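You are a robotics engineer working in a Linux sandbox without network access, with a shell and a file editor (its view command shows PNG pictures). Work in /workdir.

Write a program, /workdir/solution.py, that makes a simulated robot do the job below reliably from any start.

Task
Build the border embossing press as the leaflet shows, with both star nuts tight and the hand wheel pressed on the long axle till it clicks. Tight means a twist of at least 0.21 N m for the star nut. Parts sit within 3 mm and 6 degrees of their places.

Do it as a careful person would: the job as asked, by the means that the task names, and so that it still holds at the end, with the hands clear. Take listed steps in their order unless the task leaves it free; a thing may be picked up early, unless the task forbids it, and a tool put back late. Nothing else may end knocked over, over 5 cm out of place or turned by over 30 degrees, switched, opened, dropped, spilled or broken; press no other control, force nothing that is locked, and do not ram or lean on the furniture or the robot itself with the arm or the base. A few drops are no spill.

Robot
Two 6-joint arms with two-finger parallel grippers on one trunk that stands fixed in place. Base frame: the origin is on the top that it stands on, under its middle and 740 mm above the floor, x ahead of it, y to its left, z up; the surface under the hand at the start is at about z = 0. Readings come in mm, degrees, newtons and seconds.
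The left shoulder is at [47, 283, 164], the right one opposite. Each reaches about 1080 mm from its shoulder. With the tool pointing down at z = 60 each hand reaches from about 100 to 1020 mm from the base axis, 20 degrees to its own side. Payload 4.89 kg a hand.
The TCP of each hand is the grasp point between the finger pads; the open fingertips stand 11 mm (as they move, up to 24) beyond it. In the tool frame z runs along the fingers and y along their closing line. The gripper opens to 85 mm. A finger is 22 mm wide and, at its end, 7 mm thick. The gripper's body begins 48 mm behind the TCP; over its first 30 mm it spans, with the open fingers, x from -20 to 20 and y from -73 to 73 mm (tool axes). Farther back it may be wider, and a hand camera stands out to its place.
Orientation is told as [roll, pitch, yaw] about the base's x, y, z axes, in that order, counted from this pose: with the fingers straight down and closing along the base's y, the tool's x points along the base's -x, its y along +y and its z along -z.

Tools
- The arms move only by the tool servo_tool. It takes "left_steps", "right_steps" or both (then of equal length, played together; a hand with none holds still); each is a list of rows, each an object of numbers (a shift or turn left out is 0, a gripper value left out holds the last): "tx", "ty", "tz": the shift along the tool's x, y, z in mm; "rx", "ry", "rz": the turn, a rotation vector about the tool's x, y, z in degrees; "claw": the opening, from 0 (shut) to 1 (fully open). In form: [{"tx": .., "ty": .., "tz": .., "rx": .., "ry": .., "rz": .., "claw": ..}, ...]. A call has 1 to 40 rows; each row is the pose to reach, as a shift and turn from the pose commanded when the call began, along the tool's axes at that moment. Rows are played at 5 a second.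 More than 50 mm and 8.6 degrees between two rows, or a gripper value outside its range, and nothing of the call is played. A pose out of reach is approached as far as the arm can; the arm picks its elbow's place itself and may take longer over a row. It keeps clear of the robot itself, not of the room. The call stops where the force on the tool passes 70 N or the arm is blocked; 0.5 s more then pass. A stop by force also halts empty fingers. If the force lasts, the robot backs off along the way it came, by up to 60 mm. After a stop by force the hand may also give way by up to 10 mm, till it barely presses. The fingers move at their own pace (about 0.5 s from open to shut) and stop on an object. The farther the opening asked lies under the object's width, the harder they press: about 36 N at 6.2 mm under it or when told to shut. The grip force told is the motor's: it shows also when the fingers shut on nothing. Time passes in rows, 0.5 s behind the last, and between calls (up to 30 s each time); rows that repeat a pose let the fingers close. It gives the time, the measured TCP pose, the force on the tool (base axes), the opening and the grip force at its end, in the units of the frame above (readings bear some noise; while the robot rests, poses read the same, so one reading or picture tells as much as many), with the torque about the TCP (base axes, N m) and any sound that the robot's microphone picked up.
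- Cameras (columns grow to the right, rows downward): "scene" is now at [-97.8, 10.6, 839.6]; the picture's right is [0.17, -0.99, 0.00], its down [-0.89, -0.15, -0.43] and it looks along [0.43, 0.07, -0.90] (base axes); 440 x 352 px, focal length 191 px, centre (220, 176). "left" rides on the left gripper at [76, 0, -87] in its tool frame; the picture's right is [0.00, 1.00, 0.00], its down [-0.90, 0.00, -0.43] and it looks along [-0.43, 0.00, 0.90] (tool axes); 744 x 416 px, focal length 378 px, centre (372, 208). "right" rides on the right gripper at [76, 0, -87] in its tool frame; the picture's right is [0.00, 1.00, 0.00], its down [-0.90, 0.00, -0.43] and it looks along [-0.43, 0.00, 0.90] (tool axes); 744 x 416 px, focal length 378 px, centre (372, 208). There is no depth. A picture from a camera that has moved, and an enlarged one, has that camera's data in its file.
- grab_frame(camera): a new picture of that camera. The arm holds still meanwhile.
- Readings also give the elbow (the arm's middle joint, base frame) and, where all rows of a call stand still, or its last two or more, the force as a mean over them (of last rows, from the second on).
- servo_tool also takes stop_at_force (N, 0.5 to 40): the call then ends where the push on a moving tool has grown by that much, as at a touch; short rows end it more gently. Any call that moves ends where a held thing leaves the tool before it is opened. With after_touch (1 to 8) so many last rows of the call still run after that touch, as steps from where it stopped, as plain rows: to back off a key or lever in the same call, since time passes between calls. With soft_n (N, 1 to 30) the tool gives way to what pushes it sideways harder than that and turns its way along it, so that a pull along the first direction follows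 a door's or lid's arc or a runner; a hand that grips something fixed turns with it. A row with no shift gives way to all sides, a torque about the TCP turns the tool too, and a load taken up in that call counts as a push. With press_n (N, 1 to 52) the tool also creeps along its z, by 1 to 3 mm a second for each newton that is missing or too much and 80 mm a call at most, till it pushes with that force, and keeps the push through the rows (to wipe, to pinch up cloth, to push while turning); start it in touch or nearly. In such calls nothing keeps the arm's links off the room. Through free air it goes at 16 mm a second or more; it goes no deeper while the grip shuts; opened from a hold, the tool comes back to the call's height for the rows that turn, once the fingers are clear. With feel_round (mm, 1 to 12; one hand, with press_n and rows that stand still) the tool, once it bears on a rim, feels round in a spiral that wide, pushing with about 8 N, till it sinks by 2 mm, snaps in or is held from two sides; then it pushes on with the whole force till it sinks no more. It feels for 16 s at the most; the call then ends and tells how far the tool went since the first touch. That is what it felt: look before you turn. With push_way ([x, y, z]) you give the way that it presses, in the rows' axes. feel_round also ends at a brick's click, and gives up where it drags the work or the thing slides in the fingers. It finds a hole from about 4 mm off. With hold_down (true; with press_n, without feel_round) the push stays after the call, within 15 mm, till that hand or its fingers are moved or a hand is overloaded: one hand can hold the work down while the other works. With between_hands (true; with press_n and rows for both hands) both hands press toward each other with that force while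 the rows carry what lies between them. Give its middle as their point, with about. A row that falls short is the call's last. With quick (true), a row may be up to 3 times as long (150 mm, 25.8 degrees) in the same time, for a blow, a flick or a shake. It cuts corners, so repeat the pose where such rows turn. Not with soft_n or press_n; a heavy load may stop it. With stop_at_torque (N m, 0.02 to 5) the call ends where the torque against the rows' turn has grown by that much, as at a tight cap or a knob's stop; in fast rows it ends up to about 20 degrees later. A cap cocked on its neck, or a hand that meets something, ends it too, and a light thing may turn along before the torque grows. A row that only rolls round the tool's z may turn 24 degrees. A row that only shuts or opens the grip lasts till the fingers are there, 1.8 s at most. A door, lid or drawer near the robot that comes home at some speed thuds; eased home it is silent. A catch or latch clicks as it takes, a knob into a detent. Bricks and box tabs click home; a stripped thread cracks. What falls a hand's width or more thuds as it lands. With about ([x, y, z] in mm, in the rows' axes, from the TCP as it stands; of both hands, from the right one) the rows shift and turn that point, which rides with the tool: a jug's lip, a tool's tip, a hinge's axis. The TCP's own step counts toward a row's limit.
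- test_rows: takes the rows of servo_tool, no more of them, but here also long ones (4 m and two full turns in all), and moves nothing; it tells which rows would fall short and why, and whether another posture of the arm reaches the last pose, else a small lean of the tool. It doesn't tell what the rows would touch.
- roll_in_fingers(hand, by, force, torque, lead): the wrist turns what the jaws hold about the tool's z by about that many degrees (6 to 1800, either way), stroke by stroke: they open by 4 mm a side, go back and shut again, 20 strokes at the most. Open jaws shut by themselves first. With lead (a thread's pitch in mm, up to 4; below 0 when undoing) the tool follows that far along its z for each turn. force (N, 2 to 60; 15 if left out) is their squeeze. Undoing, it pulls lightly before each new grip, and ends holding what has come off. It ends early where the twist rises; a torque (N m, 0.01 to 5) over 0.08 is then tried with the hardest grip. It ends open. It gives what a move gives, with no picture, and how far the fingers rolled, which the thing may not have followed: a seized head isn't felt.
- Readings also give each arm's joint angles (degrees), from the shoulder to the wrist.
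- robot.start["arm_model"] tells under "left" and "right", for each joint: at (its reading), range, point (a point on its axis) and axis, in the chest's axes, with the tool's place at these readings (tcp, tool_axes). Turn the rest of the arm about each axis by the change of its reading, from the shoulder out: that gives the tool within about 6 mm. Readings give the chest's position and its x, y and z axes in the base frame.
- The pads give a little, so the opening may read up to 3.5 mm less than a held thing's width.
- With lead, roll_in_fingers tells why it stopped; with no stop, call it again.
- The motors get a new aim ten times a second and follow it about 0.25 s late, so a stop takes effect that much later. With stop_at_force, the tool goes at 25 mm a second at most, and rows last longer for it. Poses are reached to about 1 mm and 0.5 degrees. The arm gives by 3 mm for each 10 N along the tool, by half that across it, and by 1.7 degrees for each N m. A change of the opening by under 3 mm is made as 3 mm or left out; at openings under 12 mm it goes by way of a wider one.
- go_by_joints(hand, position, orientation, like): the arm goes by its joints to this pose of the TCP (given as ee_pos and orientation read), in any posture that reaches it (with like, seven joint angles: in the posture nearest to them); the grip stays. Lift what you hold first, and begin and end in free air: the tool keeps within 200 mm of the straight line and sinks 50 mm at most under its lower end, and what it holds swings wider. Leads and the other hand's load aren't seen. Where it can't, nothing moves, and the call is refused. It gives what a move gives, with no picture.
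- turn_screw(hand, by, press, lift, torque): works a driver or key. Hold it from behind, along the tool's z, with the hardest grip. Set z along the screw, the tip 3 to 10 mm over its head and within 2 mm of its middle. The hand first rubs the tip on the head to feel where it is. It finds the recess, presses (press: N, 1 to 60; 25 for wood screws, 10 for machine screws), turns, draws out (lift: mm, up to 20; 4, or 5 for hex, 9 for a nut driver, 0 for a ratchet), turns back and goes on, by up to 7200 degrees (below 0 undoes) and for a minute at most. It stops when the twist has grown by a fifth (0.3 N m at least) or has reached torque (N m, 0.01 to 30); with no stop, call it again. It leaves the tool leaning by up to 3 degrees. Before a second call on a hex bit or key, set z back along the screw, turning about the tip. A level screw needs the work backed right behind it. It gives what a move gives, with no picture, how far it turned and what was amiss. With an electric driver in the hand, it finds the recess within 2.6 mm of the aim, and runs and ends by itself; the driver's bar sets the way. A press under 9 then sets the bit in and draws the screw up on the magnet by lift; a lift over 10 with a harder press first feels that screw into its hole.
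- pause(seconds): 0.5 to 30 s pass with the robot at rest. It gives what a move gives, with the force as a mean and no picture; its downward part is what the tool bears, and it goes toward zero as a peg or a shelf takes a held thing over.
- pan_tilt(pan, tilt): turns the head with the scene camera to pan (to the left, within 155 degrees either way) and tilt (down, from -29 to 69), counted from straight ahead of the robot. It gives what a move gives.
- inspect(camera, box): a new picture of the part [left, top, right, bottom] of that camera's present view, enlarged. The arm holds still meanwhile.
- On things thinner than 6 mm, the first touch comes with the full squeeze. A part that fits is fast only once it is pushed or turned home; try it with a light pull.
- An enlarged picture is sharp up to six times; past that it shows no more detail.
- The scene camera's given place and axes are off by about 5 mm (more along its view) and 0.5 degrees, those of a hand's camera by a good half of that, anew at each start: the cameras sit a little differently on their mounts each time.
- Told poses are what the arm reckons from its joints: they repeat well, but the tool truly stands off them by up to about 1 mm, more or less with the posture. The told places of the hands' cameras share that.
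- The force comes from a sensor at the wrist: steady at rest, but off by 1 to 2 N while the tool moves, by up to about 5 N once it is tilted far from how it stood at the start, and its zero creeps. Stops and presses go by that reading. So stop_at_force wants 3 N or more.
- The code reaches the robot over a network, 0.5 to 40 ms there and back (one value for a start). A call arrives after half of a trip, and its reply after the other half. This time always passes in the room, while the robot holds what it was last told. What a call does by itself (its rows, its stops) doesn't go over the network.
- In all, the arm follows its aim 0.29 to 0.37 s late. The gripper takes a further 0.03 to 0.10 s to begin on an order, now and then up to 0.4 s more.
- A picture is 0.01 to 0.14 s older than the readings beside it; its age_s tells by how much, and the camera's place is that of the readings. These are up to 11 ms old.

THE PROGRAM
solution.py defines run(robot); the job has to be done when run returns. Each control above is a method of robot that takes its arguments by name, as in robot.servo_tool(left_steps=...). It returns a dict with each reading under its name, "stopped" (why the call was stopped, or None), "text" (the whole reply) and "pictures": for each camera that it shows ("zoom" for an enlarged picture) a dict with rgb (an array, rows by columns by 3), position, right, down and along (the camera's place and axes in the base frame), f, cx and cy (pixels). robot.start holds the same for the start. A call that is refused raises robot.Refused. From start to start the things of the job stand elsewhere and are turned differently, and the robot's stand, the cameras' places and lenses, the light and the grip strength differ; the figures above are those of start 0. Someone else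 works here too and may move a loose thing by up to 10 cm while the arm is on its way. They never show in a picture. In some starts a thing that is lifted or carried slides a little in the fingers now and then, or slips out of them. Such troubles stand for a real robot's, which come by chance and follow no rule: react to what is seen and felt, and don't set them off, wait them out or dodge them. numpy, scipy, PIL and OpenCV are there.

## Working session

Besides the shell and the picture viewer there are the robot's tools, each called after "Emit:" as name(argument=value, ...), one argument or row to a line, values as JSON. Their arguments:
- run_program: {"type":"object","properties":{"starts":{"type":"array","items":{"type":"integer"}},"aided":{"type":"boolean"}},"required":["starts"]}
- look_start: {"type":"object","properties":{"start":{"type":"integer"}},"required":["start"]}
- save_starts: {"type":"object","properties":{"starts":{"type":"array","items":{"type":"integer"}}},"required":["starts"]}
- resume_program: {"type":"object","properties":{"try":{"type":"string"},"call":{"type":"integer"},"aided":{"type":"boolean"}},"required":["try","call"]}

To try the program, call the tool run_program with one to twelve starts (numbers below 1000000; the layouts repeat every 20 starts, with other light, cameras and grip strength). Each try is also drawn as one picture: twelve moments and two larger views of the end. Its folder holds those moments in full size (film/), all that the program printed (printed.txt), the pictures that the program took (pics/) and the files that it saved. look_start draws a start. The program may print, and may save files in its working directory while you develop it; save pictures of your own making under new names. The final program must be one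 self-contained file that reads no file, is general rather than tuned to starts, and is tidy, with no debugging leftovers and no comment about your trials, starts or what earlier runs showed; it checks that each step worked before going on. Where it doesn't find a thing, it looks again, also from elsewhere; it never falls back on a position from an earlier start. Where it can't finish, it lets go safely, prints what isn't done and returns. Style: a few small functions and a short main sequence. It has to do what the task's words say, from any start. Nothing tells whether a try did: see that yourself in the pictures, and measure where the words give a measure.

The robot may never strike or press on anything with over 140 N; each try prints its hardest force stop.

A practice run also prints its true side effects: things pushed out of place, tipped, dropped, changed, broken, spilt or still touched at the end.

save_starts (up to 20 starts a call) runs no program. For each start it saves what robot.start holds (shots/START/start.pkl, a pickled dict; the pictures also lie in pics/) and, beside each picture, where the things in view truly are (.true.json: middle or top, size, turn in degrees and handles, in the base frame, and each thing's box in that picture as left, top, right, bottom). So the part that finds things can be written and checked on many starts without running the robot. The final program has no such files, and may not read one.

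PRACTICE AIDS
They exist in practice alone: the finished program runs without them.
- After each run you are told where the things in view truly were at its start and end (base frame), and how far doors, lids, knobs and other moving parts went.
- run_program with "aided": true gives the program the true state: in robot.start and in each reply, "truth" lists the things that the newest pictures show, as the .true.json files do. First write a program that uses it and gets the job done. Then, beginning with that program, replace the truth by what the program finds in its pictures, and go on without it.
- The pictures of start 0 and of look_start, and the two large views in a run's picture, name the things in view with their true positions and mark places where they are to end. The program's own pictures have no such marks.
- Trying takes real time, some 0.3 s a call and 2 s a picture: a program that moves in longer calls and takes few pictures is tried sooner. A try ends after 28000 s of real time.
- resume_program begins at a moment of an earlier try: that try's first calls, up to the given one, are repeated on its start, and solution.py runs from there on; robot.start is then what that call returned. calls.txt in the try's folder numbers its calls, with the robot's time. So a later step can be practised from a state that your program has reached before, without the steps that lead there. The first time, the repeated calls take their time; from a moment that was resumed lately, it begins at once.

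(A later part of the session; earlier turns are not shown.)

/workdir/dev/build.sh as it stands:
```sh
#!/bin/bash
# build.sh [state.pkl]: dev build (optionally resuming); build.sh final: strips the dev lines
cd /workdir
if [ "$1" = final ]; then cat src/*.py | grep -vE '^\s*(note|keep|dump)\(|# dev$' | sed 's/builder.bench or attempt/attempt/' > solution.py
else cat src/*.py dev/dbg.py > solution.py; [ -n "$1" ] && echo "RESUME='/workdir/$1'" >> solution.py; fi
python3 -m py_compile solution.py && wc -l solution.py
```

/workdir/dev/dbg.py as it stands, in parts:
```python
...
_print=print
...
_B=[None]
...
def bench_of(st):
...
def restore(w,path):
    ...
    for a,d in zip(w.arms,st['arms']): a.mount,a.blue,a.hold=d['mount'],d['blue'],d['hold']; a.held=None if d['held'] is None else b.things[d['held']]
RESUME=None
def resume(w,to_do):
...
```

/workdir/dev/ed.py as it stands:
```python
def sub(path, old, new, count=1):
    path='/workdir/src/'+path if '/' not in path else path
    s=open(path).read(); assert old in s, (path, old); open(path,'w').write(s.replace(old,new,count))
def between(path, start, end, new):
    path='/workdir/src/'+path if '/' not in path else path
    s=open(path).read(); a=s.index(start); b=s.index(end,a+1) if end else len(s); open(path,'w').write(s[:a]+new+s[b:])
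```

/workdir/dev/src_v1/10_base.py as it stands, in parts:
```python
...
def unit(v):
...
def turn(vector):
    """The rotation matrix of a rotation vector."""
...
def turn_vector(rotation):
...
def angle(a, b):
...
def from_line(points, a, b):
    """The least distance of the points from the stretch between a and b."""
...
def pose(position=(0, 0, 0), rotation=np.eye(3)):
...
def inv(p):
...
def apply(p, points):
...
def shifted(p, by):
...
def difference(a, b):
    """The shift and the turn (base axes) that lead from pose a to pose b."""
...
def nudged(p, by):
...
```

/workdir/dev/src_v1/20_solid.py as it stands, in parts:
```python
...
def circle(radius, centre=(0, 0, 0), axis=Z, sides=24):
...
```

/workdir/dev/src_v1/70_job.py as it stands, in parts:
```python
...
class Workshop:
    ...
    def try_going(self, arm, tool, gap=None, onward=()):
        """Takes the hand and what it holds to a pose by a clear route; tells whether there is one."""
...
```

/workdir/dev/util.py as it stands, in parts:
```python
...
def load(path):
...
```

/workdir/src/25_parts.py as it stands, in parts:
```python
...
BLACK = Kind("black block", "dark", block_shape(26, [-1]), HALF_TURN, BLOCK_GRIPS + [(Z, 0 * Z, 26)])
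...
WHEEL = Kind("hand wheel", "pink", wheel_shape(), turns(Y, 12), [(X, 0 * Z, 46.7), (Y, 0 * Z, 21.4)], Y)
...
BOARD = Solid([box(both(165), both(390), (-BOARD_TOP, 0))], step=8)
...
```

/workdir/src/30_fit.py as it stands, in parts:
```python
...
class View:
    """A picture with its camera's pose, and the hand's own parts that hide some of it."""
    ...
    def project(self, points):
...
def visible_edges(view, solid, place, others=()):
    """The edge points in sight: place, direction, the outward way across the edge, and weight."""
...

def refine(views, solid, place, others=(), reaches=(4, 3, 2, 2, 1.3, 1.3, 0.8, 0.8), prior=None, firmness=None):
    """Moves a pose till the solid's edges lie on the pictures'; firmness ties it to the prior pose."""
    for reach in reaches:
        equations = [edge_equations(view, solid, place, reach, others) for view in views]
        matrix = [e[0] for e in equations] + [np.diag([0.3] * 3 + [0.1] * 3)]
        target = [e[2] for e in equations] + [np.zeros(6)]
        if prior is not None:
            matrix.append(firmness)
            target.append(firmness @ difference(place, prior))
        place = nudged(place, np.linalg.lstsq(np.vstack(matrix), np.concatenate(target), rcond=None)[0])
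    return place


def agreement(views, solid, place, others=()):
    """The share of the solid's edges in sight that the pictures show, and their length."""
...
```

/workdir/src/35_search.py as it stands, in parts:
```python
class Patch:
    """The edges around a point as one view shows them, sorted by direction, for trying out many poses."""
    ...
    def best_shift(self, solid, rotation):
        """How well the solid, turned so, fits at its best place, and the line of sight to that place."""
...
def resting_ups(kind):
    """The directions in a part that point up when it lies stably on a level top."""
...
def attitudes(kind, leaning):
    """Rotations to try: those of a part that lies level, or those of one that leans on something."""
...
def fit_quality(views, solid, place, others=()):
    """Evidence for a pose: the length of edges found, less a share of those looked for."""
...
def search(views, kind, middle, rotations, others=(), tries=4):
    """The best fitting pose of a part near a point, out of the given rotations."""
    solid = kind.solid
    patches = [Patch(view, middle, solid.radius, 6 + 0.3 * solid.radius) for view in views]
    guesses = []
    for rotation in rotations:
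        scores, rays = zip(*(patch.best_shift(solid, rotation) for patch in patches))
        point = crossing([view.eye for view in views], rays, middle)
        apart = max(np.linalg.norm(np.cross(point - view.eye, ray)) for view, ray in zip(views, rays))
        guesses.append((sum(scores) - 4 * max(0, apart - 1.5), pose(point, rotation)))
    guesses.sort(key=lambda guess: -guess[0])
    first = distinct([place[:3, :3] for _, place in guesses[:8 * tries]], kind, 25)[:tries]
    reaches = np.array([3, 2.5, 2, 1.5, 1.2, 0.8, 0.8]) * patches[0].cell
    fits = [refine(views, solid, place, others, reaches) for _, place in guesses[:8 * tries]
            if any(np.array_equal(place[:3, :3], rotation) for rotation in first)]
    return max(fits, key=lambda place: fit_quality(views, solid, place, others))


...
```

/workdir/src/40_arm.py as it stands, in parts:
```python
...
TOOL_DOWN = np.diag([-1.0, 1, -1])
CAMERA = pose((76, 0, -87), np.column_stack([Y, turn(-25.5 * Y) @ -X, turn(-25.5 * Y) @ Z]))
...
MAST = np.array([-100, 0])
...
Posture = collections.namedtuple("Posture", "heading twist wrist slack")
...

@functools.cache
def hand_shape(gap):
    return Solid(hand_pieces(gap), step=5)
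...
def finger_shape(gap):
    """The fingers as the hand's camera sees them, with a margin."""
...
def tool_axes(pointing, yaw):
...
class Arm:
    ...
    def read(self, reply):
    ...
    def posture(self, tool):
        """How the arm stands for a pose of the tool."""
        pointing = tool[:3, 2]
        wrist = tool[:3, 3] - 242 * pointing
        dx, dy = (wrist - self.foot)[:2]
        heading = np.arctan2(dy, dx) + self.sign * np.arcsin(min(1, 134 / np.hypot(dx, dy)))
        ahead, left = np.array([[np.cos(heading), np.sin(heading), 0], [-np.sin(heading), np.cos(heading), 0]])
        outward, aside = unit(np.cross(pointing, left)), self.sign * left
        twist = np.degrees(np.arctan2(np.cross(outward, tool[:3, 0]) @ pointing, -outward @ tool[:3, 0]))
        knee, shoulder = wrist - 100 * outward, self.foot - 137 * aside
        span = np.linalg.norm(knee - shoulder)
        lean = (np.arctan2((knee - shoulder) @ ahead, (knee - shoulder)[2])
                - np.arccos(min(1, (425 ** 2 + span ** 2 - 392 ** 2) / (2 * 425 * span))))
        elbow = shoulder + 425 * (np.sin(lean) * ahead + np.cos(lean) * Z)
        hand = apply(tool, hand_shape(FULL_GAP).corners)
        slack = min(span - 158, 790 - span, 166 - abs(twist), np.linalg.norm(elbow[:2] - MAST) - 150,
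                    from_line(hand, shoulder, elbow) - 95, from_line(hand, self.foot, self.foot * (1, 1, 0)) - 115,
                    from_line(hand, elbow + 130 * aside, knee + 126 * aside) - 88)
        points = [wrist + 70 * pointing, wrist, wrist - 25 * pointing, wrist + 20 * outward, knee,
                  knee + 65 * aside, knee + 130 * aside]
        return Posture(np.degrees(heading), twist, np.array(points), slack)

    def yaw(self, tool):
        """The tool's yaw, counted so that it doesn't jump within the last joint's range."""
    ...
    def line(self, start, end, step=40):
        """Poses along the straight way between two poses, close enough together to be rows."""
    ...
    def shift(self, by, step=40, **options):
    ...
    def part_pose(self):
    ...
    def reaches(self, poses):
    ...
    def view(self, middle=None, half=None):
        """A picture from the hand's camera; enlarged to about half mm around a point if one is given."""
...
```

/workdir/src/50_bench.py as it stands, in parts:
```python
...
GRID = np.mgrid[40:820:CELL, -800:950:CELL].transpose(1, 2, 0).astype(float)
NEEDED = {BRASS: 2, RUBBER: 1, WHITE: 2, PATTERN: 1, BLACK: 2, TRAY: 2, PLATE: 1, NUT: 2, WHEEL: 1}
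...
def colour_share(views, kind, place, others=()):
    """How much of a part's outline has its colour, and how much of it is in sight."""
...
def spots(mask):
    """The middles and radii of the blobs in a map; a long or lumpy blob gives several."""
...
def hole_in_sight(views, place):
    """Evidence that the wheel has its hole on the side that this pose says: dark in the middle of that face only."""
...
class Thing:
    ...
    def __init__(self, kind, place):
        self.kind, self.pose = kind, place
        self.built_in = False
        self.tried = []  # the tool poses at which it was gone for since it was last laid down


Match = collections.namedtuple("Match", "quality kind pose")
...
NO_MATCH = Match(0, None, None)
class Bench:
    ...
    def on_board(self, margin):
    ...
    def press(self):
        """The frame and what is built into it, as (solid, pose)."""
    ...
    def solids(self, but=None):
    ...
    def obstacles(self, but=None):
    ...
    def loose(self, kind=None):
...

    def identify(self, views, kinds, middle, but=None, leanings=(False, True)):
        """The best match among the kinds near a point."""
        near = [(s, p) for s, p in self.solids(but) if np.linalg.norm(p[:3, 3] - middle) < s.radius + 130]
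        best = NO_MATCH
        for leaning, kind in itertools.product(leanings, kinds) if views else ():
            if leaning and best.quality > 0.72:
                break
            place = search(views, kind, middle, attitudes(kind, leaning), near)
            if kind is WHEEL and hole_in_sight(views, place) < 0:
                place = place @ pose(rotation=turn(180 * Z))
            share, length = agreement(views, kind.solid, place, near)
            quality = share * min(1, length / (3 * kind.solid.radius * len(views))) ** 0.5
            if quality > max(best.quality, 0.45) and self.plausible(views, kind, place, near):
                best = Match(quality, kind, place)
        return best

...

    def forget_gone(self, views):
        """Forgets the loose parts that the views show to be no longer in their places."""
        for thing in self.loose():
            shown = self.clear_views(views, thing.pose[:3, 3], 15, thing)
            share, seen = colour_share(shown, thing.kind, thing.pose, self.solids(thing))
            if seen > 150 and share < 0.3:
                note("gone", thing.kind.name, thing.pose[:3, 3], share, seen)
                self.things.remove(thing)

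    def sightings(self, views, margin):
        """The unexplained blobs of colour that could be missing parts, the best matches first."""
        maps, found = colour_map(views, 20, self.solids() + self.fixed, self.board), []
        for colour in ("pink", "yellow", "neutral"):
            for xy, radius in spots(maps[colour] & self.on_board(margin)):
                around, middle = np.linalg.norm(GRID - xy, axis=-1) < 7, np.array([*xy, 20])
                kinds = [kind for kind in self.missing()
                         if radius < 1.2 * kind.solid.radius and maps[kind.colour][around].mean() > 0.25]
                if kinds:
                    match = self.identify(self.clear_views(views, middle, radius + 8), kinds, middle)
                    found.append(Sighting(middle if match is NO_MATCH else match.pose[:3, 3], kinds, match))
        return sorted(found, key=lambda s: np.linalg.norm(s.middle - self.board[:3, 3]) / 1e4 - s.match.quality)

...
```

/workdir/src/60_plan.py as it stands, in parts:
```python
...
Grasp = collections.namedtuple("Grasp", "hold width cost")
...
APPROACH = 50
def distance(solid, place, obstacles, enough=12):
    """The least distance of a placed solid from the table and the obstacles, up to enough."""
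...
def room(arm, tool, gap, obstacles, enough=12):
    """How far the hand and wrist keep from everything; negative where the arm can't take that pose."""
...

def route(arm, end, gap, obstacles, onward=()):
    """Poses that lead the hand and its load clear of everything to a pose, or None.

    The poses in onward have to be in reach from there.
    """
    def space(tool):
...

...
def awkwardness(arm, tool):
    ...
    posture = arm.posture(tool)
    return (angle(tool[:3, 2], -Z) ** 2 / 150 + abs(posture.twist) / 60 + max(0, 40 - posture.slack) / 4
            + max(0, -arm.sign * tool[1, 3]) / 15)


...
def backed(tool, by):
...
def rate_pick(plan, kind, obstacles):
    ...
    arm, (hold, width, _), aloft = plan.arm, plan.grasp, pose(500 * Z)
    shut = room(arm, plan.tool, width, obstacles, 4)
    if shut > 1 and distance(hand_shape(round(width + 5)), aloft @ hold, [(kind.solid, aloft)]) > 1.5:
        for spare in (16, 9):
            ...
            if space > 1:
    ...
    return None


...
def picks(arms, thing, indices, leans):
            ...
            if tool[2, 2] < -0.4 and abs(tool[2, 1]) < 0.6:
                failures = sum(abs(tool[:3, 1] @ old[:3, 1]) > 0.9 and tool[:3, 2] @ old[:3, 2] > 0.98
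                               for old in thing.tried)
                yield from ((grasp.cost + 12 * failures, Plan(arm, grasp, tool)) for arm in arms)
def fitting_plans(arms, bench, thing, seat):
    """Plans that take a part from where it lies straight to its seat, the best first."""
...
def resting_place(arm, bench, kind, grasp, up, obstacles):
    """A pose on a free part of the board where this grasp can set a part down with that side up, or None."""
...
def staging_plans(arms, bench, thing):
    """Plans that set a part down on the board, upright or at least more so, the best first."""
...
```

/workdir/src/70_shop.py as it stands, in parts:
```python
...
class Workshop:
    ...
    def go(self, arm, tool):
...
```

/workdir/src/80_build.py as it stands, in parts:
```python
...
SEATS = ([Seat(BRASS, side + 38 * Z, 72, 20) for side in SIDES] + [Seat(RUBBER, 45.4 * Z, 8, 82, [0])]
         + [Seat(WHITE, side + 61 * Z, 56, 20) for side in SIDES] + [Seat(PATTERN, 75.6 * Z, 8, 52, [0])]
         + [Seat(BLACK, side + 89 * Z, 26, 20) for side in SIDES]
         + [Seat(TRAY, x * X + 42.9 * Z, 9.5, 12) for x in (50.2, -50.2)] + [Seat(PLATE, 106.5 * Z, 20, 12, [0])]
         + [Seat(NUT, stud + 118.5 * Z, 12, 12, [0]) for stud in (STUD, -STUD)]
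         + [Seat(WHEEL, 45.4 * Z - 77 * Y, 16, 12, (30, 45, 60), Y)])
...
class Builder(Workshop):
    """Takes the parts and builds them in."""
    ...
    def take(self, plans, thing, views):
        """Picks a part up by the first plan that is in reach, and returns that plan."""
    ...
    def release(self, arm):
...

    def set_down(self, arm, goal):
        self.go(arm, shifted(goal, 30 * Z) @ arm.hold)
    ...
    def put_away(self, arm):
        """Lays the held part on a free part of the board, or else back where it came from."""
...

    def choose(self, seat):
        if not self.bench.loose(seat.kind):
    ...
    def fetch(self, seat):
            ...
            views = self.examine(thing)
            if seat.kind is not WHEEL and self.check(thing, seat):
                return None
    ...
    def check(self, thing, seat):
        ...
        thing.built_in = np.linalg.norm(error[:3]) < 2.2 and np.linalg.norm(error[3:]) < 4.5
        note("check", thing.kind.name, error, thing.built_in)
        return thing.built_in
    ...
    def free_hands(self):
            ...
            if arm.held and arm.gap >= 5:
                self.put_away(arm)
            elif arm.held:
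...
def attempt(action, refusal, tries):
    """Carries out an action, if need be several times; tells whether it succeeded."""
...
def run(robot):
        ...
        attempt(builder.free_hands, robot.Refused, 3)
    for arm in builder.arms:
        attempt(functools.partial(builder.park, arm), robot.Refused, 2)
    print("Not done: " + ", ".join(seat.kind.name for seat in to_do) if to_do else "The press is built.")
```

View /workdir/view/a.png

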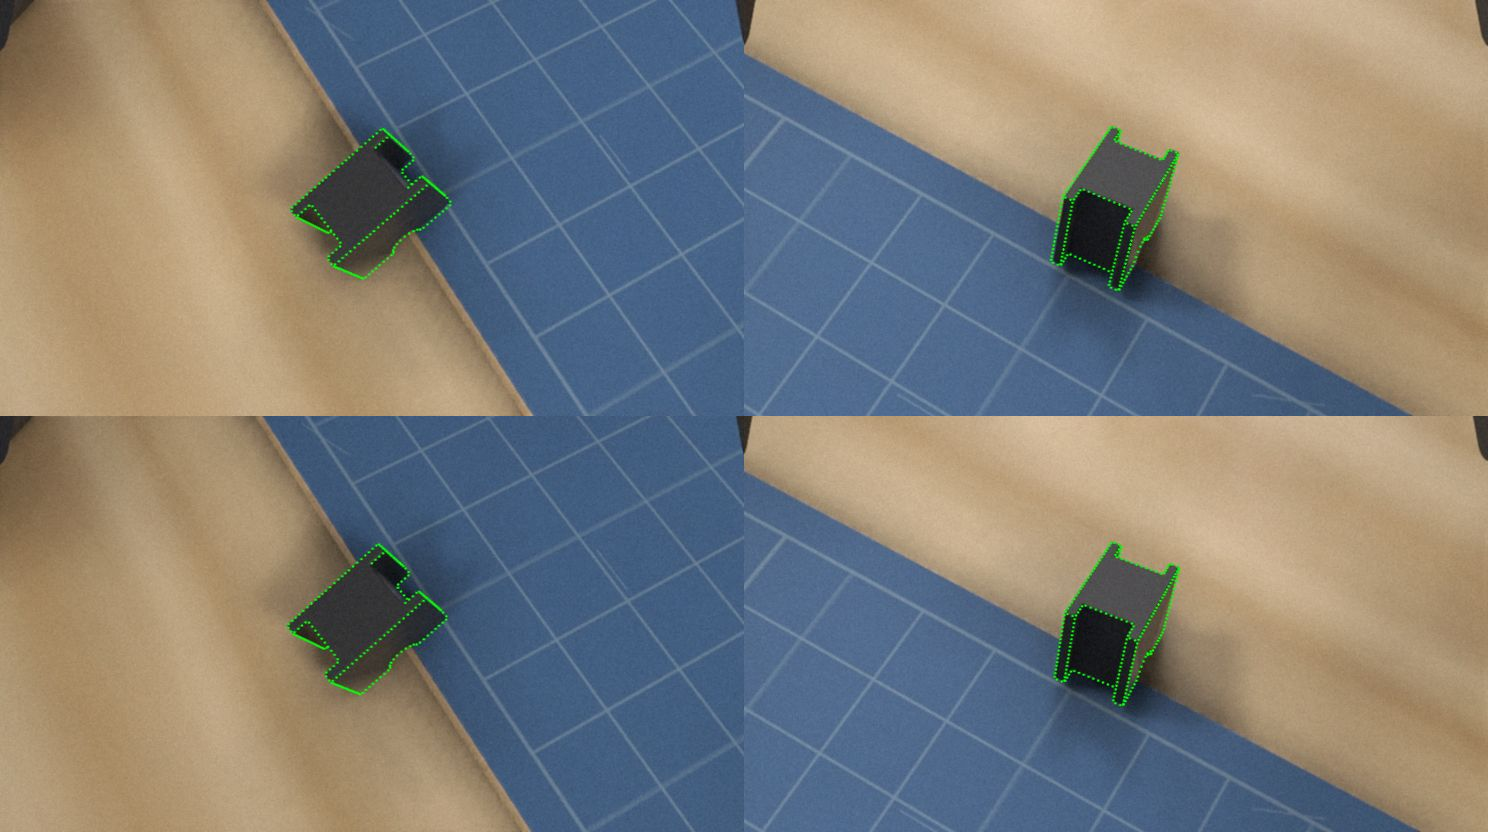

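```bash
cd /workdir && cat > dev/mock.py <<'EOF'
import sys,glob,pickle,time,os
os.makedirs('/tmp/mock',exist_ok=True); os.chdir('/tmp/mock')
for f in sorted(glob.glob('/workdir/src/*.py'))+['/workdir/dev/dbg.py']: exec(compile(open(f).read(),f,'exec'))
print=_print
def note(*a): _print(*[np.round(x,2).tolist() if isinstance(x,np.ndarray) else round(float(x),2) if isinstance(x,(float,np.floating)) else x for x in a])
np.set_printoptions(precision=1,suppress=True,linewidth=170)
class Mock:
    class Refused(Exception): pass
    def __init__(s): s.start=pickle.load(open('/workdir/shots/0/start.pkl','rb'))
    def test_rows(s,**k): return {'text':''}
def shop(path):
    w=Builder(Mock()); restore(w,glob.glob('/workdir/runs/'+path)[0]); _B[0]=w
    for a in w.arms: a.pose=a.aim=pose((400,a.sign*500,340),TOOL_DOWN)
    return w
def load_views(path):
    d=pickle.load(open(glob.glob('/workdir/runs/'+path)[0],'rb')); vs=[]
    for v in d['views']:
        t=v['told']; pic=dict(right=t[:3,0],down=t[:3,1],along=t[:3,2],position=t[:3,3],f=v['focal'],cx=v['centre'][0]+.5,cy=v['centre'][1]+.5,rgb=cv2.imdecode(v['png'],1))
        vs.append(View(pic,v['mount'],[(finger_shape(85),v['tool'])],v['blue']))
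    return bench_of(d['state']),vs
def draw(view,things,others=(),col=(0,255,0),im=None):
    if im is None: im=view.rgb[:,:,::-1].copy()
    for s,p in things:
        for u,v in view.project(visible_edges(view,s,p,others)[0]): cv2.circle(im,(int(u*16),int(v*16)),10,col,-1,cv2.LINE_AA,4)
    return im
def grid(ims,cols,out='/workdir/view/a.png',scale=1):
    ims=list(ims)+[ims[0]*0]*(-len(ims)%cols); M=np.vstack([np.hstack(ims[i:i+cols]) for i in range(0,len(ims),cols)])
    cv2.imwrite(out,cv2.resize(M,None,fx=scale,fy=scale,interpolation=cv2.INTER_AREA))
def desc(t): return f'{t[:3,3].round()} point {t[:3,2].round(2).tolist()} y {t[:3,1].round(2).tolist()}'
EOF
cat > dev/t9.py <<'EOF'
exec(open('/workdir/dev/mock.py').read())
w=shop('022*/state_7.pkl'); th=w.bench.loose(BLACK)[0]; th.pose=shifted(th.pose,(0,0,-1.5)); print(th.pose[:3,3],w.arms[1].foot)
t0=time.time()
for p in itertools.islice(fitting_plans(w.arms,w.bench,th,SEATS[7]),8):
    print('fit',p.arm.side,desc(p.tool),[round(p.arm.posture(t).slack) for t in (p.tool,backed(p.tool,50),shifted(p.tool,50*Z))], route(p.arm,backed(p.tool,50),p.opening+10,w.obstacles()) is not None,time.time()-t0)
for p in itertools.islice(staging_plans(w.arms,w.bench,th),8):
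    print('stage',p.arm.side,desc(p.tool),[round(p.arm.posture(t).slack) for t in (p.tool,backed(p.tool,50),shifted(p.tool,50*Z))],round(p.arm.posture(p.tool).twist), route(p.arm,backed(p.tool,50),p.opening+10,w.obstacles()) is not None,time.time()-t0)
EOF
OMP_NUM_THREADS=1 python3 dev/t9.py
```

```text
[ 177.7 -449.9   12.1] [  60.  -419.9  164. ]
stage right [ 190. -450.   33.] point [-0.51, 0.0, -0.86] y [-0.01, -1.0, 0.0] [1, 16, -3] -146 True 6.726864814758301
stage right [ 190. -450.   33.] point [-0.51, 0.0, -0.86] y [-0.01, -1.0, 0.0] [1, 16, -3] -146 True 6.753871917724609
stage right [ 191. -450.   27.] point [-0.51, 0.0, -0.86] y [-0.01, -1.0, 0.0] [2, 16, 1] -146 True 7.446737051010132
stage right [ 191. -450.   27.] point [-0.51, 0.0, -0.86] y [-0.01, -1.0, 0.0] [2, 16, 1] -146 True 7.473742961883545
stage right [ 193. -450.   31.] point [-0.51, 0.0, -0.86] y [-0.01, -1.0, 0.0] [4, 16, 1] -147 True 7.61557936668396
stage right [ 193. -450.   31.] point [-0.51, 0.0, -0.86] y [-0.01, -1.0, 0.0] [4, 16, 1] -147 True 7.852463006973267
stage right [ 192. -450.   29.] point [-0.51, 0.0, -0.86] y [-0.01, -1.0, 0.0] [3, 16, 1] -147 True 7.880154848098755
stage right [ 192. -450.   29.] point [-0.51, 0.0, -0.86] y [-0.01, -1.0, 0.0] [3, 16, 1] -147 True 7.908668279647827
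```

```bash
cd /workdir && python3 - <<'EOF'
exec(open('/workdir/dev/ed.py').read())
between('60_plan.py','def route(','@functools.cache\ndef contacts','''def space_at(arm, tool, gap, obstacles, load):
    """How far the hand and its load, given as (solid, pose in the tool's axes), keep from everything."""
    hand = room(arm, tool, gap, obstacles)
    return min(hand, distance(load[0], tool @ load[1], obstacles)) if load and hand > 0 else hand


def detours(arm, start, end):
    """Sorts of ways between two poses, the most direct first; each sort has its stops for rising heights."""
    def lifted(tool, height):
        return shifted(tool, max(0, height - tool[2, 3]) * Z)

    def outward(tool):
        away = (tool[:3, 3] - arm.foot) * (1, 1, 0)
        return shifted(tool, max(0, 330 - np.linalg.norm(away)) * unit(unit(away) + 0.3 * X))

    hub = pose((420, (start[1, 3] + end[1, 3]) / 2, 0), tool_axes(-Z, (arm.yaw(start) + arm.yaw(end)) / 2))
    for between, heights in itertools.product(([start, end], [outward(start), outward(end)], [start, hub, end],
                                               [outward(start), hub, outward(end)]),
                                              ((0, 80, 120, 170, 220), (290, 360))):
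        yield [[start, between[0]] + [lifted(tool, height) for tool in between] + [between[-1], end] for height in heights]


def clear_ways(arm, start, end, space):
    """Lists of poses from start to end along which the space never gets tighter than it was, or than a margin."""
    def clear(legs, margin):
        best = space(start)
        for tool in (tool for leg in legs for tool in arm.line(*leg, 15)):
            here = space(tool)
            if here < min(best, margin) - 1:
                return False
            best = max(best, here)
        return True

    seen = set()
    for margin, sort in itertools.product((12, 3), detours(arm, start, end)) if space(end) > 0 else ():
        for stops in sort:
            legs = [(a, b) for a, b in zip(stops, stops[1:]) if abs(difference(a, b)).max() > 0.01]
            if np.array(legs).tobytes() in seen:
                break
            if clear(legs, min(margin, space(end))):
                seen.add(np.array(legs).tobytes())
                yield [tool for leg in legs for tool in arm.line(*leg) + [leg[1]]] or [end]
                break


def route(arm, end, gap, obstacles, onward=()):
    """Poses that lead the hand and its load clear of everything to a pose, or None.

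    The poses in onward have to be in reach from there.
    """
    load = arm.held and (arm.held.kind.solid, inv(arm.hold))
    ways = clear_ways(arm, arm.aim, end, lambda tool: space_at(arm, tool, gap, obstacles, load))
    return next((poses for poses in itertools.islice(ways, 4) if arm.reaches(poses + list(onward))), None)


''')
sub('60_plan.py','''    shut = room(arm, plan.tool, width, obstacles, 4)
''','''    shut = min(room(arm, shifted(plan.tool, up * Z), width, obstacles, 4) for up in (0, APPROACH))
''')
sub('40_arm.py','''        slack = min(span - 158, 790 - span, 166 - abs(twist), np.linalg.norm(elbow[:2] - MAST) - 150,
                    from_line(hand, shoulder, elbow) - 95, from_line(hand, self.foot, self.foot * (1, 1, 0)) - 115,
                    from_line(hand, elbow + 130 * aside, knee + 126 * aside) - 88)
        points = [wrist + 70 * pointing, wrist, wrist - 25 * pointing, wrist + 20 * outward, knee,
                  knee + 65 * aside, knee + 130 * aside]
        return Posture(np.degrees(heading), twist, np.array(points), slack)
''','''        points = np.array([wrist + 70 * pointing, wrist, wrist - 25 * pointing, wrist + 20 * outward, knee,
                           knee + 65 * aside, knee + 130 * aside])
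        slack = min(span - 158, 790 - span, 166 - abs(twist), np.linalg.norm(elbow[:2] - MAST) - 150,
                    from_line(hand, shoulder, elbow) - 95, from_line(hand, self.foot, self.foot * (1, 1, 0)) - 115,
                    from_line(hand, elbow + 130 * aside, knee + 126 * aside) - 88,
                    np.linalg.norm((np.vstack([hand, points]) - self.foot * (1, -1, 1))[:, :2], axis=1).min() - 240)
        return Posture(np.degrees(heading), twist, points, slack)
''')
EOF
cat > dev/t9.py <<'EOF'
exec(open('/workdir/dev/mock.py').read())
w=shop('022*/state_7.pkl'); th=w.bench.loose(BLACK)[0]; th.pose=shifted(th.pose,(0,0,-1.5)); print(th.pose[:3,3],w.arms[1].foot)
t0=time.time()
for p in itertools.islice(staging_plans(w.arms,w.bench,th),0,16,2):
    a=p.arm; obs=w.obstacles(th); load=(BLACK.solid,inv(p.grasp.hold))
    way=next(clear_ways(a,shifted(p.tool,50*Z),shifted(p.goal,30*Z)@p.grasp.hold,lambda t: space_at(a,t,34,obs,load)),None)
    print('stage',p.arm.side,desc(p.tool),[round(p.arm.posture(t).slack) for t in (p.tool,backed(p.tool,50),shifted(p.tool,50*Z))],round(p.arm.posture(p.tool).twist), route(p.arm,backed(p.tool,50),p.opening+10,w.obstacles()) is not None,way and len(way),desc(p.goal@p.grasp.hold),time.time()-t0)
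EOF
OMP_NUM_THREADS=1 python3 dev/t9.py
```

```text
[ 177.7 -449.9   12.1] [  60.  -419.9  164. ]
stage right [ 191. -450.   27.] point [-0.51, 0.0, -0.86] y [-0.01, -1.0, 0.0] [2, 16, 1] -146 True 38 [ 338. -201.   37.] point [0.43, -0.25, -0.87] y [0.5, 0.87, 0.0] 7.131452798843384
stage right [ 193. -450.   31.] point [-0.51, 0.0, -0.86] y [-0.01, -1.0, 0.0] [4, 16, 1] -147 True 52 [ 350. -224.   41.] point [-0.0, 0.5, -0.87] y [-1.0, 0.0, 0.0] 7.502424240112305
stage right [ 192. -450.   29.] point [-0.51, 0.0, -0.86] y [-0.01, -1.0, 0.0] [3, 16, 1] -147 True 53 [ 350. -223.   39.] point [0.0, 0.5, -0.87] y [-1.0, 0.0, -0.0] 7.978715419769287
stage right [ 194. -450.   33.] point [-0.51, 0.0, -0.86] y [-0.01, -1.0, 0.0] [5, 16, 1] -147 True 52 [ 350. -225.   43.] point [-0.0, 0.5, -0.87] y [-1.0, 0.0, 0.0] 8.4319486618042
stage right [ 197. -450.   29.] point [-0.51, 0.0, -0.86] y [-0.01, -1.0, 0.0] [8, 15, 5] -147 True 53 [ 350. -227.   39.] point [-0.0, 0.5, -0.87] y [-1.0, 0.0, 0.0] 8.640334844589233
stage right [ 198. -450.   30.] point [-0.51, 0.0, -0.86] y [-0.01, -1.0, 0.0] [9, 15, 5] -147 True 55 [ 350. -228.   41.] point [-0.0, 0.5, -0.87] y [-1.0, 0.0, 0.0] 9.01415729522705
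stage right [ 195. -450.   34.] point [-0.51, 0.0, -0.86] y [-0.01, -1.0, 0.0] [6, 16, 1] -147 True 55 [ 350. -226.   44.] point [0.0, 0.5, -0.87] y [-1.0, 0.0, -0.0] 9.38850736618042
stage right [ 199. -450.   32.] point [-0.51, 0.0, -0.86] y [-0.01, -1.0, 0.0] [10, 15, 5] -147 True 55 [ 350. -229.   42.] point [0.0, 0.5, -0.87] y [-1.0, 0.0, -0.0] 9.65132212638855
```

```bash
cd /workdir && cat >> dev/mock.py <<'EOF'
import json
def pic_views(run,calls,st):
    """views of the pictures taken at these call numbers"""
    d=glob.glob('/workdir/runs/'+run)[0]; fs=sorted(glob.glob(d+'/pics/*.json'),key=lambda f:int(os.path.basename(f).split('_')[0]))
    fs=[f for f in fs if not os.path.basename(f).startswith('000') and 'true' not in f]
    cs=[int(l.split()[0]) for l in open(d+'/calls.txt') if l.split()[-1] in('inspect','grab_frame')]
    out=[]
    for c,f in zip(cs[-len(fs):],fs):
        if c in calls:
            p=json.load(open(f)); p['rgb']=cv2.imread(f[:-4]+'png')[:,:,::-1].copy(); out.append(p)
    return out
def as_view(p,arm,gap=85):
    v=View(p,arm.mount,[],arm.blue); v.hand=[(finger_shape(gap),v.told@inv(CAMERA))]; return v
EOF
cat > dev/t9.py <<'EOF'
exec(open('/workdir/dev/mock.py').read())
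w=shop('022*/state_6.pkl'); th=min(w.bench.loose(BLACK),key=lambda t:-t.pose[1,3])
vs=[as_view(p,w.arms[0]) for p in pic_views('022*',range(281,289),None)]; print(len(vs))
good=refine(vs,BLACK.solid,th.pose); print(agreement(vs,BLACK.solid,good))
for k in NEEDED: print(k.name,len(attitudes(k,False)),len(attitudes(k,True)))
R=attitudes(BLACK,True); d=[min(np.linalg.norm(turn_vector(r@a[:3,:3]@good[:3,:3].T)) for a in BLACK.alike) for r in R]; print(sorted(d)[:4])
ps=[Patch(v,th.pose[:3,3],BLACK.solid.radius,6+.3*BLACK.solid.radius) for v in vs]
sc=[sum(p.best_shift(BLACK.solid,r)[0] for p in ps) for r in R]; o=np.argsort(sc)[::-1]
print([(round(sc[i]),round(d[i])) for i in o[:30]], sum(p.best_shift(BLACK.solid,good[:3,:3])[0] for p in ps))
for tr in (4,8,12):
    t0=time.time(); p=search(vs,BLACK,th.pose[:3,3],R,tries=tr); print(tr,agreement(vs,BLACK.solid,p),difference(good,p),time.time()-t0)
EOF
OMP_NUM_THREADS=1 python3 dev/t9.py
```

```text
2
(np.float64(0.8689013360574636), np.float64(383.5488723746464))
brass block 108 432
rubber roller 38 76
white block 54 216
pattern roller 19 38
black block 108 432
feed tray 108 432
top plate 108 432
star nut 154 246
hand wheel 42 124
[np.float64(6.761926366982307), np.float64(14.258788397126864), np.float64(16.960588763168495), np.float64(17.76199292827016)]
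[(24, 7), (21, 110), (8, 94), (7, 103), (6, 87), (6, 91), (4, 124), (3, 114), (1, 105), (1, 20), (-1, 127), (-1, 102), (-2, 116), (-2, 89), (-3, 113), (-4, 104), (-4, 26), (-6, 55), (-6, 92), (-8, 104), (-10, 135), (-10, 110), (-10, 109), (-10, 47), (-11, 60), (-11, 75), (-12, 115), (-12, 89), (-12, 41), (-12, 82)] 117.61627761723929
4 (np.float64(0.5329278679250877), np.float64(383.4052431095418)) [ 0.3 -0.6  0.5 -0.8 -1.  -2.2] 1.7237770557403564
8 (np.float64(0.5329278679250877), np.float64(383.4052431095418)) [ 0.3 -0.6  0.5 -0.8 -1.  -2.2] 1.8799448013305664
12 (np.float64(0.5329278679250877), np.float64(383.4052431095418)) [ 0.3 -0.6  0.5 -0.8 -1.  -2.2] 2.1740572452545166
```

```bash
cd /workdir && cat >> dev/t9.py <<'EOF'
q=p
for r in (2,2,2,1.3,1.3,1.3,.8,.8):
    q=refine(vs,BLACK.solid,q,(),(r,)); print(r,round(agreement(vs,BLACK.solid,q)[0],2),difference(good,q))
q=nudged(good,np.array([1,1,1,4,4,-4.]))
for r in (2.7,2.2,1.8,1.35,1.1,.7,.7):
    q=refine(vs,BLACK.solid,q,(),(r,)); print(r,round(agreement(vs,BLACK.solid,q)[0],2),difference(good,q))
EOF
OMP_NUM_THREADS=1 python3 dev/t9.py | tail -15
```

```text
2 0.74 [ 0.1 -0.2  0.2 -0.8 -0.5 -0.9]
2 0.86 [ 0.  -0.1  0.1 -0.2 -0.1 -0.3]
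2 0.87 [-0.  -0.   0.1 -0.1  0.1 -0.1]
1.3 0.87 [-0.  -0.   0.  -0.   0.1 -0.1]
1.3 0.87 [-0.  -0.   0.  -0.   0.1 -0. ]
1.3 0.87 [-0.  -0.   0.  -0.   0.1 -0. ]
0.8 0.87 [ 0.  0.  0. -0. -0. -0.]
0.8 0.87 [ 0.  0.  0.  0. -0. -0.]
2.7 0.46 [ 0.6  0.6  0.9  2.2  2.5 -2.3]
2.2 0.67 [ 0.2  0.3  0.4  0.7  1.4 -0.9]
1.8 0.86 [-0.   0.   0.1  0.   0.3 -0.2]
1.35 0.87 [-0.   0.   0.  -0.   0.1 -0.1]
1.1 0.87 [-0.  -0.   0.  -0.   0.  -0.1]
0.7 0.87 [ 0.  0. -0.  0. -0. -0.]
0.7 0.87 [ 0.   0.  -0.   0.  -0.1 -0. ]
```

```bash
cd /workdir && python3 - <<'EOF'
exec(open('/workdir/dev/ed.py').read())
sub('30_fit.py','reaches=(4, 3, 2, 2, 1.3, 1.3, 0.8, 0.8), prior','reaches=(4, 3, 2, 2, 2, 1.3, 1.3, 0.8, 0.8), prior')
sub('35_search.py','''    return max(fits, key=lambda place: fit_quality(views, solid, place, others))
''','''    fits.sort(key=lambda place: -fit_quality(views, solid, place, others))
    return max((refine(views, solid, place, others, (2, 2, 2, 1.3, 0.8, 0.8)) for place in fits[:2]),
               key=lambda place: fit_quality(views, solid, place, others))
''')
between('50_bench.py','    def identify(','    def forget_gone','''    def identify(self, views, kinds, middle, known=None, leanings=(False, True)):
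        """The best match among the kinds near a point, where a known part may have been seen before."""
        near = [(s, p) for s, p in self.solids(known) if np.linalg.norm(p[:3, 3] - middle) < s.radius + 130]
        if not views:
            return NO_MATCH
        matches = [self.rate(views, known.kind, refine(views, known.kind.solid, known.pose, near), near) if known
                   else NO_MATCH]
        for leaning in leanings:
            if not leaning or max(match.quality for match in matches) < 0.75:
                matches += [self.rate(views, kind, search(views, kind, middle, attitudes(kind, leaning), near), near)
                            for kind in kinds]
        return max(matches, key=lambda match: match.quality)

    def rate(self, views, kind, place, others):
        """How well a part fits there; it has to show its colour too, and not sink into the board or the press."""
        if kind is WHEEL and hole_in_sight(views, place) < 0:
            place = place @ pose(rotation=turn(180 * Z))
        share, length = agreement(views, kind.solid, place, others)
        quality = share * min(1, length / (3 * kind.solid.radius * len(views))) ** 0.5
        possible = (quality > 0.4 and place[2, 3] < 190 and colour_share(views, kind, place, others)[0] > 0.3
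                    and distance(kind.solid, place, [(BOARD, self.board)] + self.press()) > -4.5)
        return Match(quality, kind, place) if possible else NO_MATCH

''')
sub('50_bench.py','spots(maps[colour] & self.on_board(margin))','spots(maps[colour] & self.on_board(margin) & (GRID[..., 0] > 80))')
sub('50_bench.py','# the tool poses at which it was gone for since it was last laid down','# the tool poses at which it was gone for')
sub('60_plan.py','''                failures = sum(abs(tool[:3, 1] @ old[:3, 1]) > 0.9 and tool[:3, 2] @ old[:3, 2] > 0.98
                               for old in thing.tried)''','''                failures = sum(abs(tool[:3, 1] @ old[:3, 1]) > 0.9 and tool[:3, 2] @ old[:3, 2] > 0.98
                               and np.linalg.norm(tool[:3, 3] - old[:3, 3]) < 30 for old in thing.tried)''')
sub('60_plan.py','''max(0, 40 - posture.slack) / 4
''','''max(0, 40 - posture.slack) / 4
            + max(0, 10 - posture.slack)''')
sub('60_plan.py','max(0, 10 - posture.slack)            + max','max(0, 10 - posture.slack) + max')
between('80_build.py','    def set_down(','    def choose(','''    def resting_places(self, arm):
        """Poses in which the held part could be laid on a free part of the board; last, where it came from."""
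        kind, obstacles = arm.held.kind, self.obstacles(arm.held)
        ups = [alike[:3, :3] @ up for up in resting_ups(kind) for alike in kind.alike]
        for up in sorted(ups, key=lambda up: angle(up, Z) + 2 * angle(up, -arm.hold[:3, 2]))[:4]:
            if (goal := resting_place(arm, self.bench, kind, Grasp(arm.hold, arm.gap, 0), up, obstacles)) is not None:
                yield goal
        yield arm.held.pose

    def put_down(self, arm, wanted=()):
        """Takes the held part over the first resting place in reach, lowers it till it touches, and lets go."""
        for goal in itertools.chain(wanted, self.resting_places(arm)):
            if self.try_going(arm, shifted(goal, 30 * Z) @ arm.hold):
                break
        arm.shift(-(apply(arm.part_pose(), arm.held.kind.solid.corners)[:, 2].min() + 10) * Z, 4, stop_at_force=4)
        note("set down", difference(goal, arm.part_pose()), arm.force)
        self.release(arm)

    def relay(self, thing, views):
        """Lays a part down afresh, in the open and more upright; tells whether it could be taken."""
        plan = self.take(staging_plans(self.arms, self.bench, thing), thing, views)
        if plan:
            self.put_down(plan.arm, [plan.goal])
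        return bool(plan)

''')
sub('80_build.py','self.put_away(arm)','self.put_down(arm)')
sub('80_build.py','''    for arm in builder.arms:
        attempt(functools.partial(builder.park, arm), robot.Refused, 2)''','''    for arm in (arm for arm in builder.arms if not arm.held):
        attempt(functools.partial(builder.park, arm), robot.Refused, 2)''')
sub('80_build.py','''        if seat.kind is not WHEEL and self.check''' if False else '''        note("check", thing.kind.name, error, thing.built_in)''','''        note("check", thing.kind.name, error, thing.built_in) if abs(error).max() < 30 else None''')
sub('dev/dbg.py' if False else '/workdir/dev/dbg.py','RESUME=None','RESUME=None')
EOF
grep -n "def awkwardness" -A6 src/60_plan.py; dev/build.sh
```

```text
139:def awkwardness(arm, tool):
140-    """A cost for a leaning tool, a cramped arm and a reach across to the other side."""
141-    posture = arm.posture(tool)
142-    return (angle(tool[:3, 2], -Z) ** 2 / 150 + abs(posture.twist) / 60 + max(0, 40 - posture.slack) / 4
143-            + max(0, 10 - posture.slack) + max(0, -arm.sign * tool[1, 3]) / 15)
144-
145-
1760 solution.py
```

Emit:
run_program(
  starts=[21,7,2,15],
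)

```text
start 21: the program ran to its end; ended at 1239 s after 608 calls; force stops 0; side effects: none; picture: runs/023_start21/film.png
truly, at the start (base frame, mm): brass block middle [290.0, 135.0, 17.0], turned -93.0 degrees; brass block middle [290.0, -135.0, 17.0], turned -87.0 degrees; white block middle [206.0, 149.0, 24.0], turned -37.0 degrees; white block middle [238.0, -125.0, 24.0], turned -40.0 degrees; black block middle [161.0, 231.0, 19.0], turned -83.0 degrees; rubber roller middle [440.0, 206.0, 24.0], turned 180.0 degrees; pattern roller middle [370.0, 215.0, 24.0], turned -180.0 degrees; top plate middle [440.0, -225.0, 21.0], turned -90.0 degrees; feed tray middle [360.0, -371.0, 34.0], turned 143.0 degrees; feed tray middle [436.0, 380.0, 34.0], turned 146.0 degrees; hand wheel middle [251.0, -344.0, 32.0], turned -141.0 degrees; press leaflet middle [633.0, -15.0, 133.0], turned -90.0 degrees; press frame middle [355.0, 0.0, 70.0], turned -90.0 degrees; teal ribbon reel middle [670.0, -500.0, 10.0], turned 90.0 degrees; blue project board middle [335.0, 0.0, 9.0], turned -90.0 degrees; gold ribbon reel middle [646.0, -604.0, 30.0], turned 90.0 degrees
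truly, at the end (base frame, mm): brass block middle [355.0, 54.0, 47.0], turned -90.0 degrees; brass block middle [355.0, -53.0, 47.0], turned -90.0 degrees; white block middle [355.0, 54.0, 70.0], turned -90.0 degrees; white block middle [354.0, -53.0, 70.0], turned -90.0 degrees; black block middle [355.0, 53.0, 98.0], turned 90.0 degrees; black block middle [355.0, -53.0, 98.0], turned -90.0 degrees; rubber roller middle [355.0, -8.0, 55.0], turned 0.0 degrees; pattern roller middle [354.0, 0.0, 85.0], turned 0.0 degrees; top plate middle [355.0, 1.0, 116.0], turned -90.0 degrees; feed tray middle [404.0, 0.0, 52.0], turned 90.0 degrees; feed tray middle [305.0, 1.0, 52.0], turned 90.0 degrees; hand wheel middle [355.0, -77.0, 55.0], turned 0.0 degrees; star nut middle [375.0, 53.0, 128.0], turned -6.0 degrees; star nut middle [335.0, -53.0, 128.0], turned -89.0 degrees; napkin middle [380.0, 561.0, 27.0], its own corners [[279.0, 667.0, 45.0], [317.0, 530.0, 0.0], [472.0, 466.0, 8.0], [531.0, 547.0, 15.0]], 23% lying open; gold ribbon reel middle [646.0, -604.0, 30.0], turned 90.0 degrees
The press is built.

start 7: the program ran to its end; ended at 1383 s after 690 calls; force stops 1, the hardest at 70 N; side effects: pressed on wally- with the arm or base; picture: runs/023_start7/film.png
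truly, at the start (base frame, mm): brass block middle [324.0, -158.0, 17.0], turned 71.0 degrees; white block middle [219.0, 82.0, 24.0], turned 46.0 degrees; black block middle [188.0, -229.0, 13.0], turned 34.0 degrees; rubber roller middle [440.0, 406.0, 24.0], turned 180.0 degrees; pattern roller middle [370.0, 415.0, 24.0], turned -180.0 degrees; top plate middle [440.0, -25.0, 21.0], turned -90.0 degrees; feed tray middle [417.0, -182.0, 34.0], turned 95.0 degrees; feed tray middle [543.0, 521.0, 21.0], turned -79.0 degrees; hand wheel middle [251.0, -144.0, 32.0], turned -141.0 degrees; star nut middle [377.0, 87.0, 17.0], turned -157.0 degrees; star nut middle [328.0, -108.0, 17.0], turned 176.0 degrees; press leaflet middle [619.0, 154.0, 133.0], turned -89.0 degrees; napkin middle [381.0, 761.0, 27.0], its own corners [[279.0, 867.0, 45.0], [317.0, 730.0, 0.0], [472.0, 665.0, 8.0], [531.0, 746.0, 15.0]], 23% lying open; press frame middle [355.0, 200.0, 70.0], turned -90.0 degrees; blue project board middle [335.0, 200.0, 9.0], turned -90.0 degrees; teal ribbon reel middle [670.0, -300.0, 10.0], turned 90.0 degrees
truly, at the end (base frame, mm): brass block middle [355.0, 254.0, 47.0], turned 90.0 degrees; brass block middle [355.0, 147.0, 47.0], turned 90.0 degrees; white block middle [355.0, 147.0, 70.0], turned -90.0 degrees; black block middle [354.0, 254.0, 98.0], turned -90.0 degrees; black block middle [354.0, 147.0, 98.0], turned -90.0 degrees; rubber roller middle [355.0, 193.0, 55.0], turned 0.0 degrees; pattern roller middle [355.0, 200.0, 85.0], turned 180.0 degrees; top plate middle [354.0, 201.0, 116.0], turned -90.0 degrees; feed tray middle [305.0, 201.0, 52.0], turned 90.0 degrees; feed tray middle [405.0, 200.0, 52.0], turned -90.0 degrees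; hand wheel middle [355.0, 124.0, 55.0], turned 0.0 degrees; star nut middle [375.0, 253.0, 128.0], turned -104.0 degrees; star nut middle [335.0, 147.0, 128.0], turned 155.0 degrees; gold ribbon reel middle [646.0, -404.0, 30.0], turned 90.0 degrees; napkin middle [381.0, 761.0, 27.0], its own corners [[279.0, 867.0, 45.0], [317.0, 730.0, 0.0], [472.0, 665.0, 8.0], [531.0, 746.0, 15.0]], 23% lying open; pink ribbon reel middle [650.0, -400.0, 10.0], turned 90.0 degrees
The press is built.

start 2: the program ran to its end; ended at 833 s after 639 calls; force stops 8, the hardest at 70 N; side effects: pressed on wally- with the arm or base; picture: runs/023_start2/film.png
truly, at the start (base frame, mm): brass block middle [522.0, 346.0, 11.0], turned 28.0 degrees; brass block middle [448.0, -277.0, 17.0], turned 7.0 degrees; white block middle [193.0, 227.0, 24.0], turned -49.0 degrees; white block middle [198.0, -68.0, 24.0], turned 49.0 degrees; black block middle [265.0, 261.0, 22.0], turned -17.0 degrees; black block middle [195.0, -169.0, 22.0], turned 53.0 degrees; rubber roller middle [440.0, 256.0, 24.0], turned 180.0 degrees; pattern roller middle [370.0, 265.0, 24.0], turned -180.0 degrees; top plate middle [440.0, -175.0, 21.0], turned -90.0 degrees; feed tray middle [356.0, -336.0, 34.0], turned -70.0 degrees; feed tray middle [331.0, 420.0, 34.0], turned 10.0 degrees; hand wheel middle [251.0, -294.0, 32.0], turned -141.0 degrees; star nut middle [343.0, -198.0, 17.0], turned 89.0 degrees; press leaflet middle [621.0, 71.0, 133.0], turned -91.0 degrees; teal ribbon reel middle [670.0, -450.0, 10.0], turned 90.0 degrees; gold ribbon reel middle [646.0, -554.0, 30.0], turned 90.0 degrees
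truly, at the end (base frame, mm): brass block middle [522.0, 346.0, 11.0], turned 28.0 degrees; white block middle [193.0, 227.0, 24.0], turned -49.0 degrees; white block middle [198.0, -68.0, 24.0], turned 49.0 degrees; black block middle [265.0, 261.0, 22.0], turned -17.0 degrees; black block middle [195.0, -169.0, 22.0], turned 53.0 degrees; rubber roller middle [440.0, 256.0, 24.0], turned 180.0 degrees; pattern roller middle [370.0, 265.0, 24.0], turned -180.0 degrees; top plate middle [440.0, -175.0, 21.0], turned -90.0 degrees; feed tray middle [356.0, -336.0, 34.0], turned -70.0 degrees; feed tray middle [331.0, 420.0, 34.0], turned 10.0 degrees; hand wheel middle [251.0, -294.0, 32.0], turned -141.0 degrees; star nut middle [343.0, -198.0, 17.0], turned 89.0 degrees; napkin middle [381.0, 611.0, 27.0], its own corners [[279.0, 717.0, 45.0], [317.0, 580.0, 0.0], [472.0, 515.0, 8.0], [531.0, 596.0, 15.0]], 23% lying open; gold ribbon reel middle [646.0, -554.0, 30.0], turned 90.0 degrees; pink ribbon reel middle [650.0, -550.0, 10.0], turned 90.0 degrees; teal ribbon reel middle [670.0, -450.0, 10.0], turned 90.0 degrees
Hitch: the brass block can't be taken as it lies.
Hitch: the brass block can't be taken as it lies.
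Hitch: the brass block can't be taken as it lies.
Hitch: the brass block can't be taken as it lies.
Hitch: the brass block can't be taken as it lies.
Hitch: the brass block can't be taken as it lies.
Hitch: the brass block can't be taken as it lies.
Hitch: the brass block can't be taken as it lies.
Not done: brass block, rubber roller, white block, white block, pattern roller, black block, black block, feed tray, feed tray, top plate, star nut, star nut, hand wheel

start 15: the program ran to its end; ended at 1472 s after 707 calls; force stops 1, the hardest at 70 N; side effects: pressed on wally- with the arm or base; picture: runs/023_start15/film.png
truly, at the start (base frame, mm): brass block middle [563.0, 393.0, 12.0], turned -11.0 degrees; brass block middle [364.0, -241.0, 17.0], turned -127.0 degrees; white block middle [338.0, 437.0, 24.0], turned -161.0 degrees; white block middle [208.0, -75.0, 20.0], turned -51.0 degrees; black block middle [246.0, 310.0, 22.0], turned -66.0 degrees; black block middle [283.0, -127.0, 22.0], turned 8.0 degrees; rubber roller middle [490.0, 306.0, 24.0], turned 180.0 degrees; pattern roller middle [420.0, 315.0, 24.0], turned -180.0 degrees; top plate middle [490.0, -125.0, 21.0], turned -90.0 degrees; feed tray middle [481.0, -345.0, 24.0], turned -84.0 degrees; feed tray middle [487.0, 450.0, 34.0], turned -176.0 degrees; hand wheel middle [301.0, -244.0, 32.0], turned -141.0 degrees; star nut middle [435.0, -90.0, 17.0], turned -94.0 degrees; star nut middle [567.0, -159.0, 13.0], turned -90.0 degrees; press leaflet middle [673.0, 95.0, 133.0], turned -91.0 degrees; press frame middle [405.0, 100.0, 70.0], turned -90.0 degrees
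truly, at the end (base frame, mm): brass block middle [404.0, 47.0, 47.0], turned -90.0 degrees; white block middle [405.0, 154.0, 70.0], turned 90.0 degrees; white block middle [404.0, 48.0, 70.0], turned -90.0 degrees; black block middle [405.0, 154.0, 98.0], turned -90.0 degrees; black block middle [404.0, 47.0, 98.0], turned -90.0 degrees; rubber roller middle [404.0, 93.0, 55.0], turned 0.0 degrees; pattern roller middle [405.0, 100.0, 85.0], turned 180.0 degrees; top plate middle [405.0, 101.0, 116.0], turned -90.0 degrees; feed tray middle [355.0, 101.0, 52.0], turned 90.0 degrees; feed tray middle [455.0, 101.0, 52.0], turned 90.0 degrees; hand wheel middle [404.0, 24.0, 55.0], turned 179.0 degrees; star nut middle [425.0, 154.0, 128.0], turned -68.0 degrees; star nut middle [385.0, 48.0, 128.0], turned -87.0 degrees; napkin middle [431.0, 661.0, 27.0], its own corners [[329.0, 767.0, 45.0], [367.0, 630.0, 0.0], [522.0, 565.0, 8.0], [581.0, 646.0, 15.0]], 23% lying open; gold ribbon reel middle [696.0, -504.0, 30.0], turned 90.0 degrees; pink ribbon reel middle [700.0, -500.0, 10.0], turned 90.0 degrees
Hitch: the feed tray has moved.
Hitch: the star nut has moved.
The press is built.
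```

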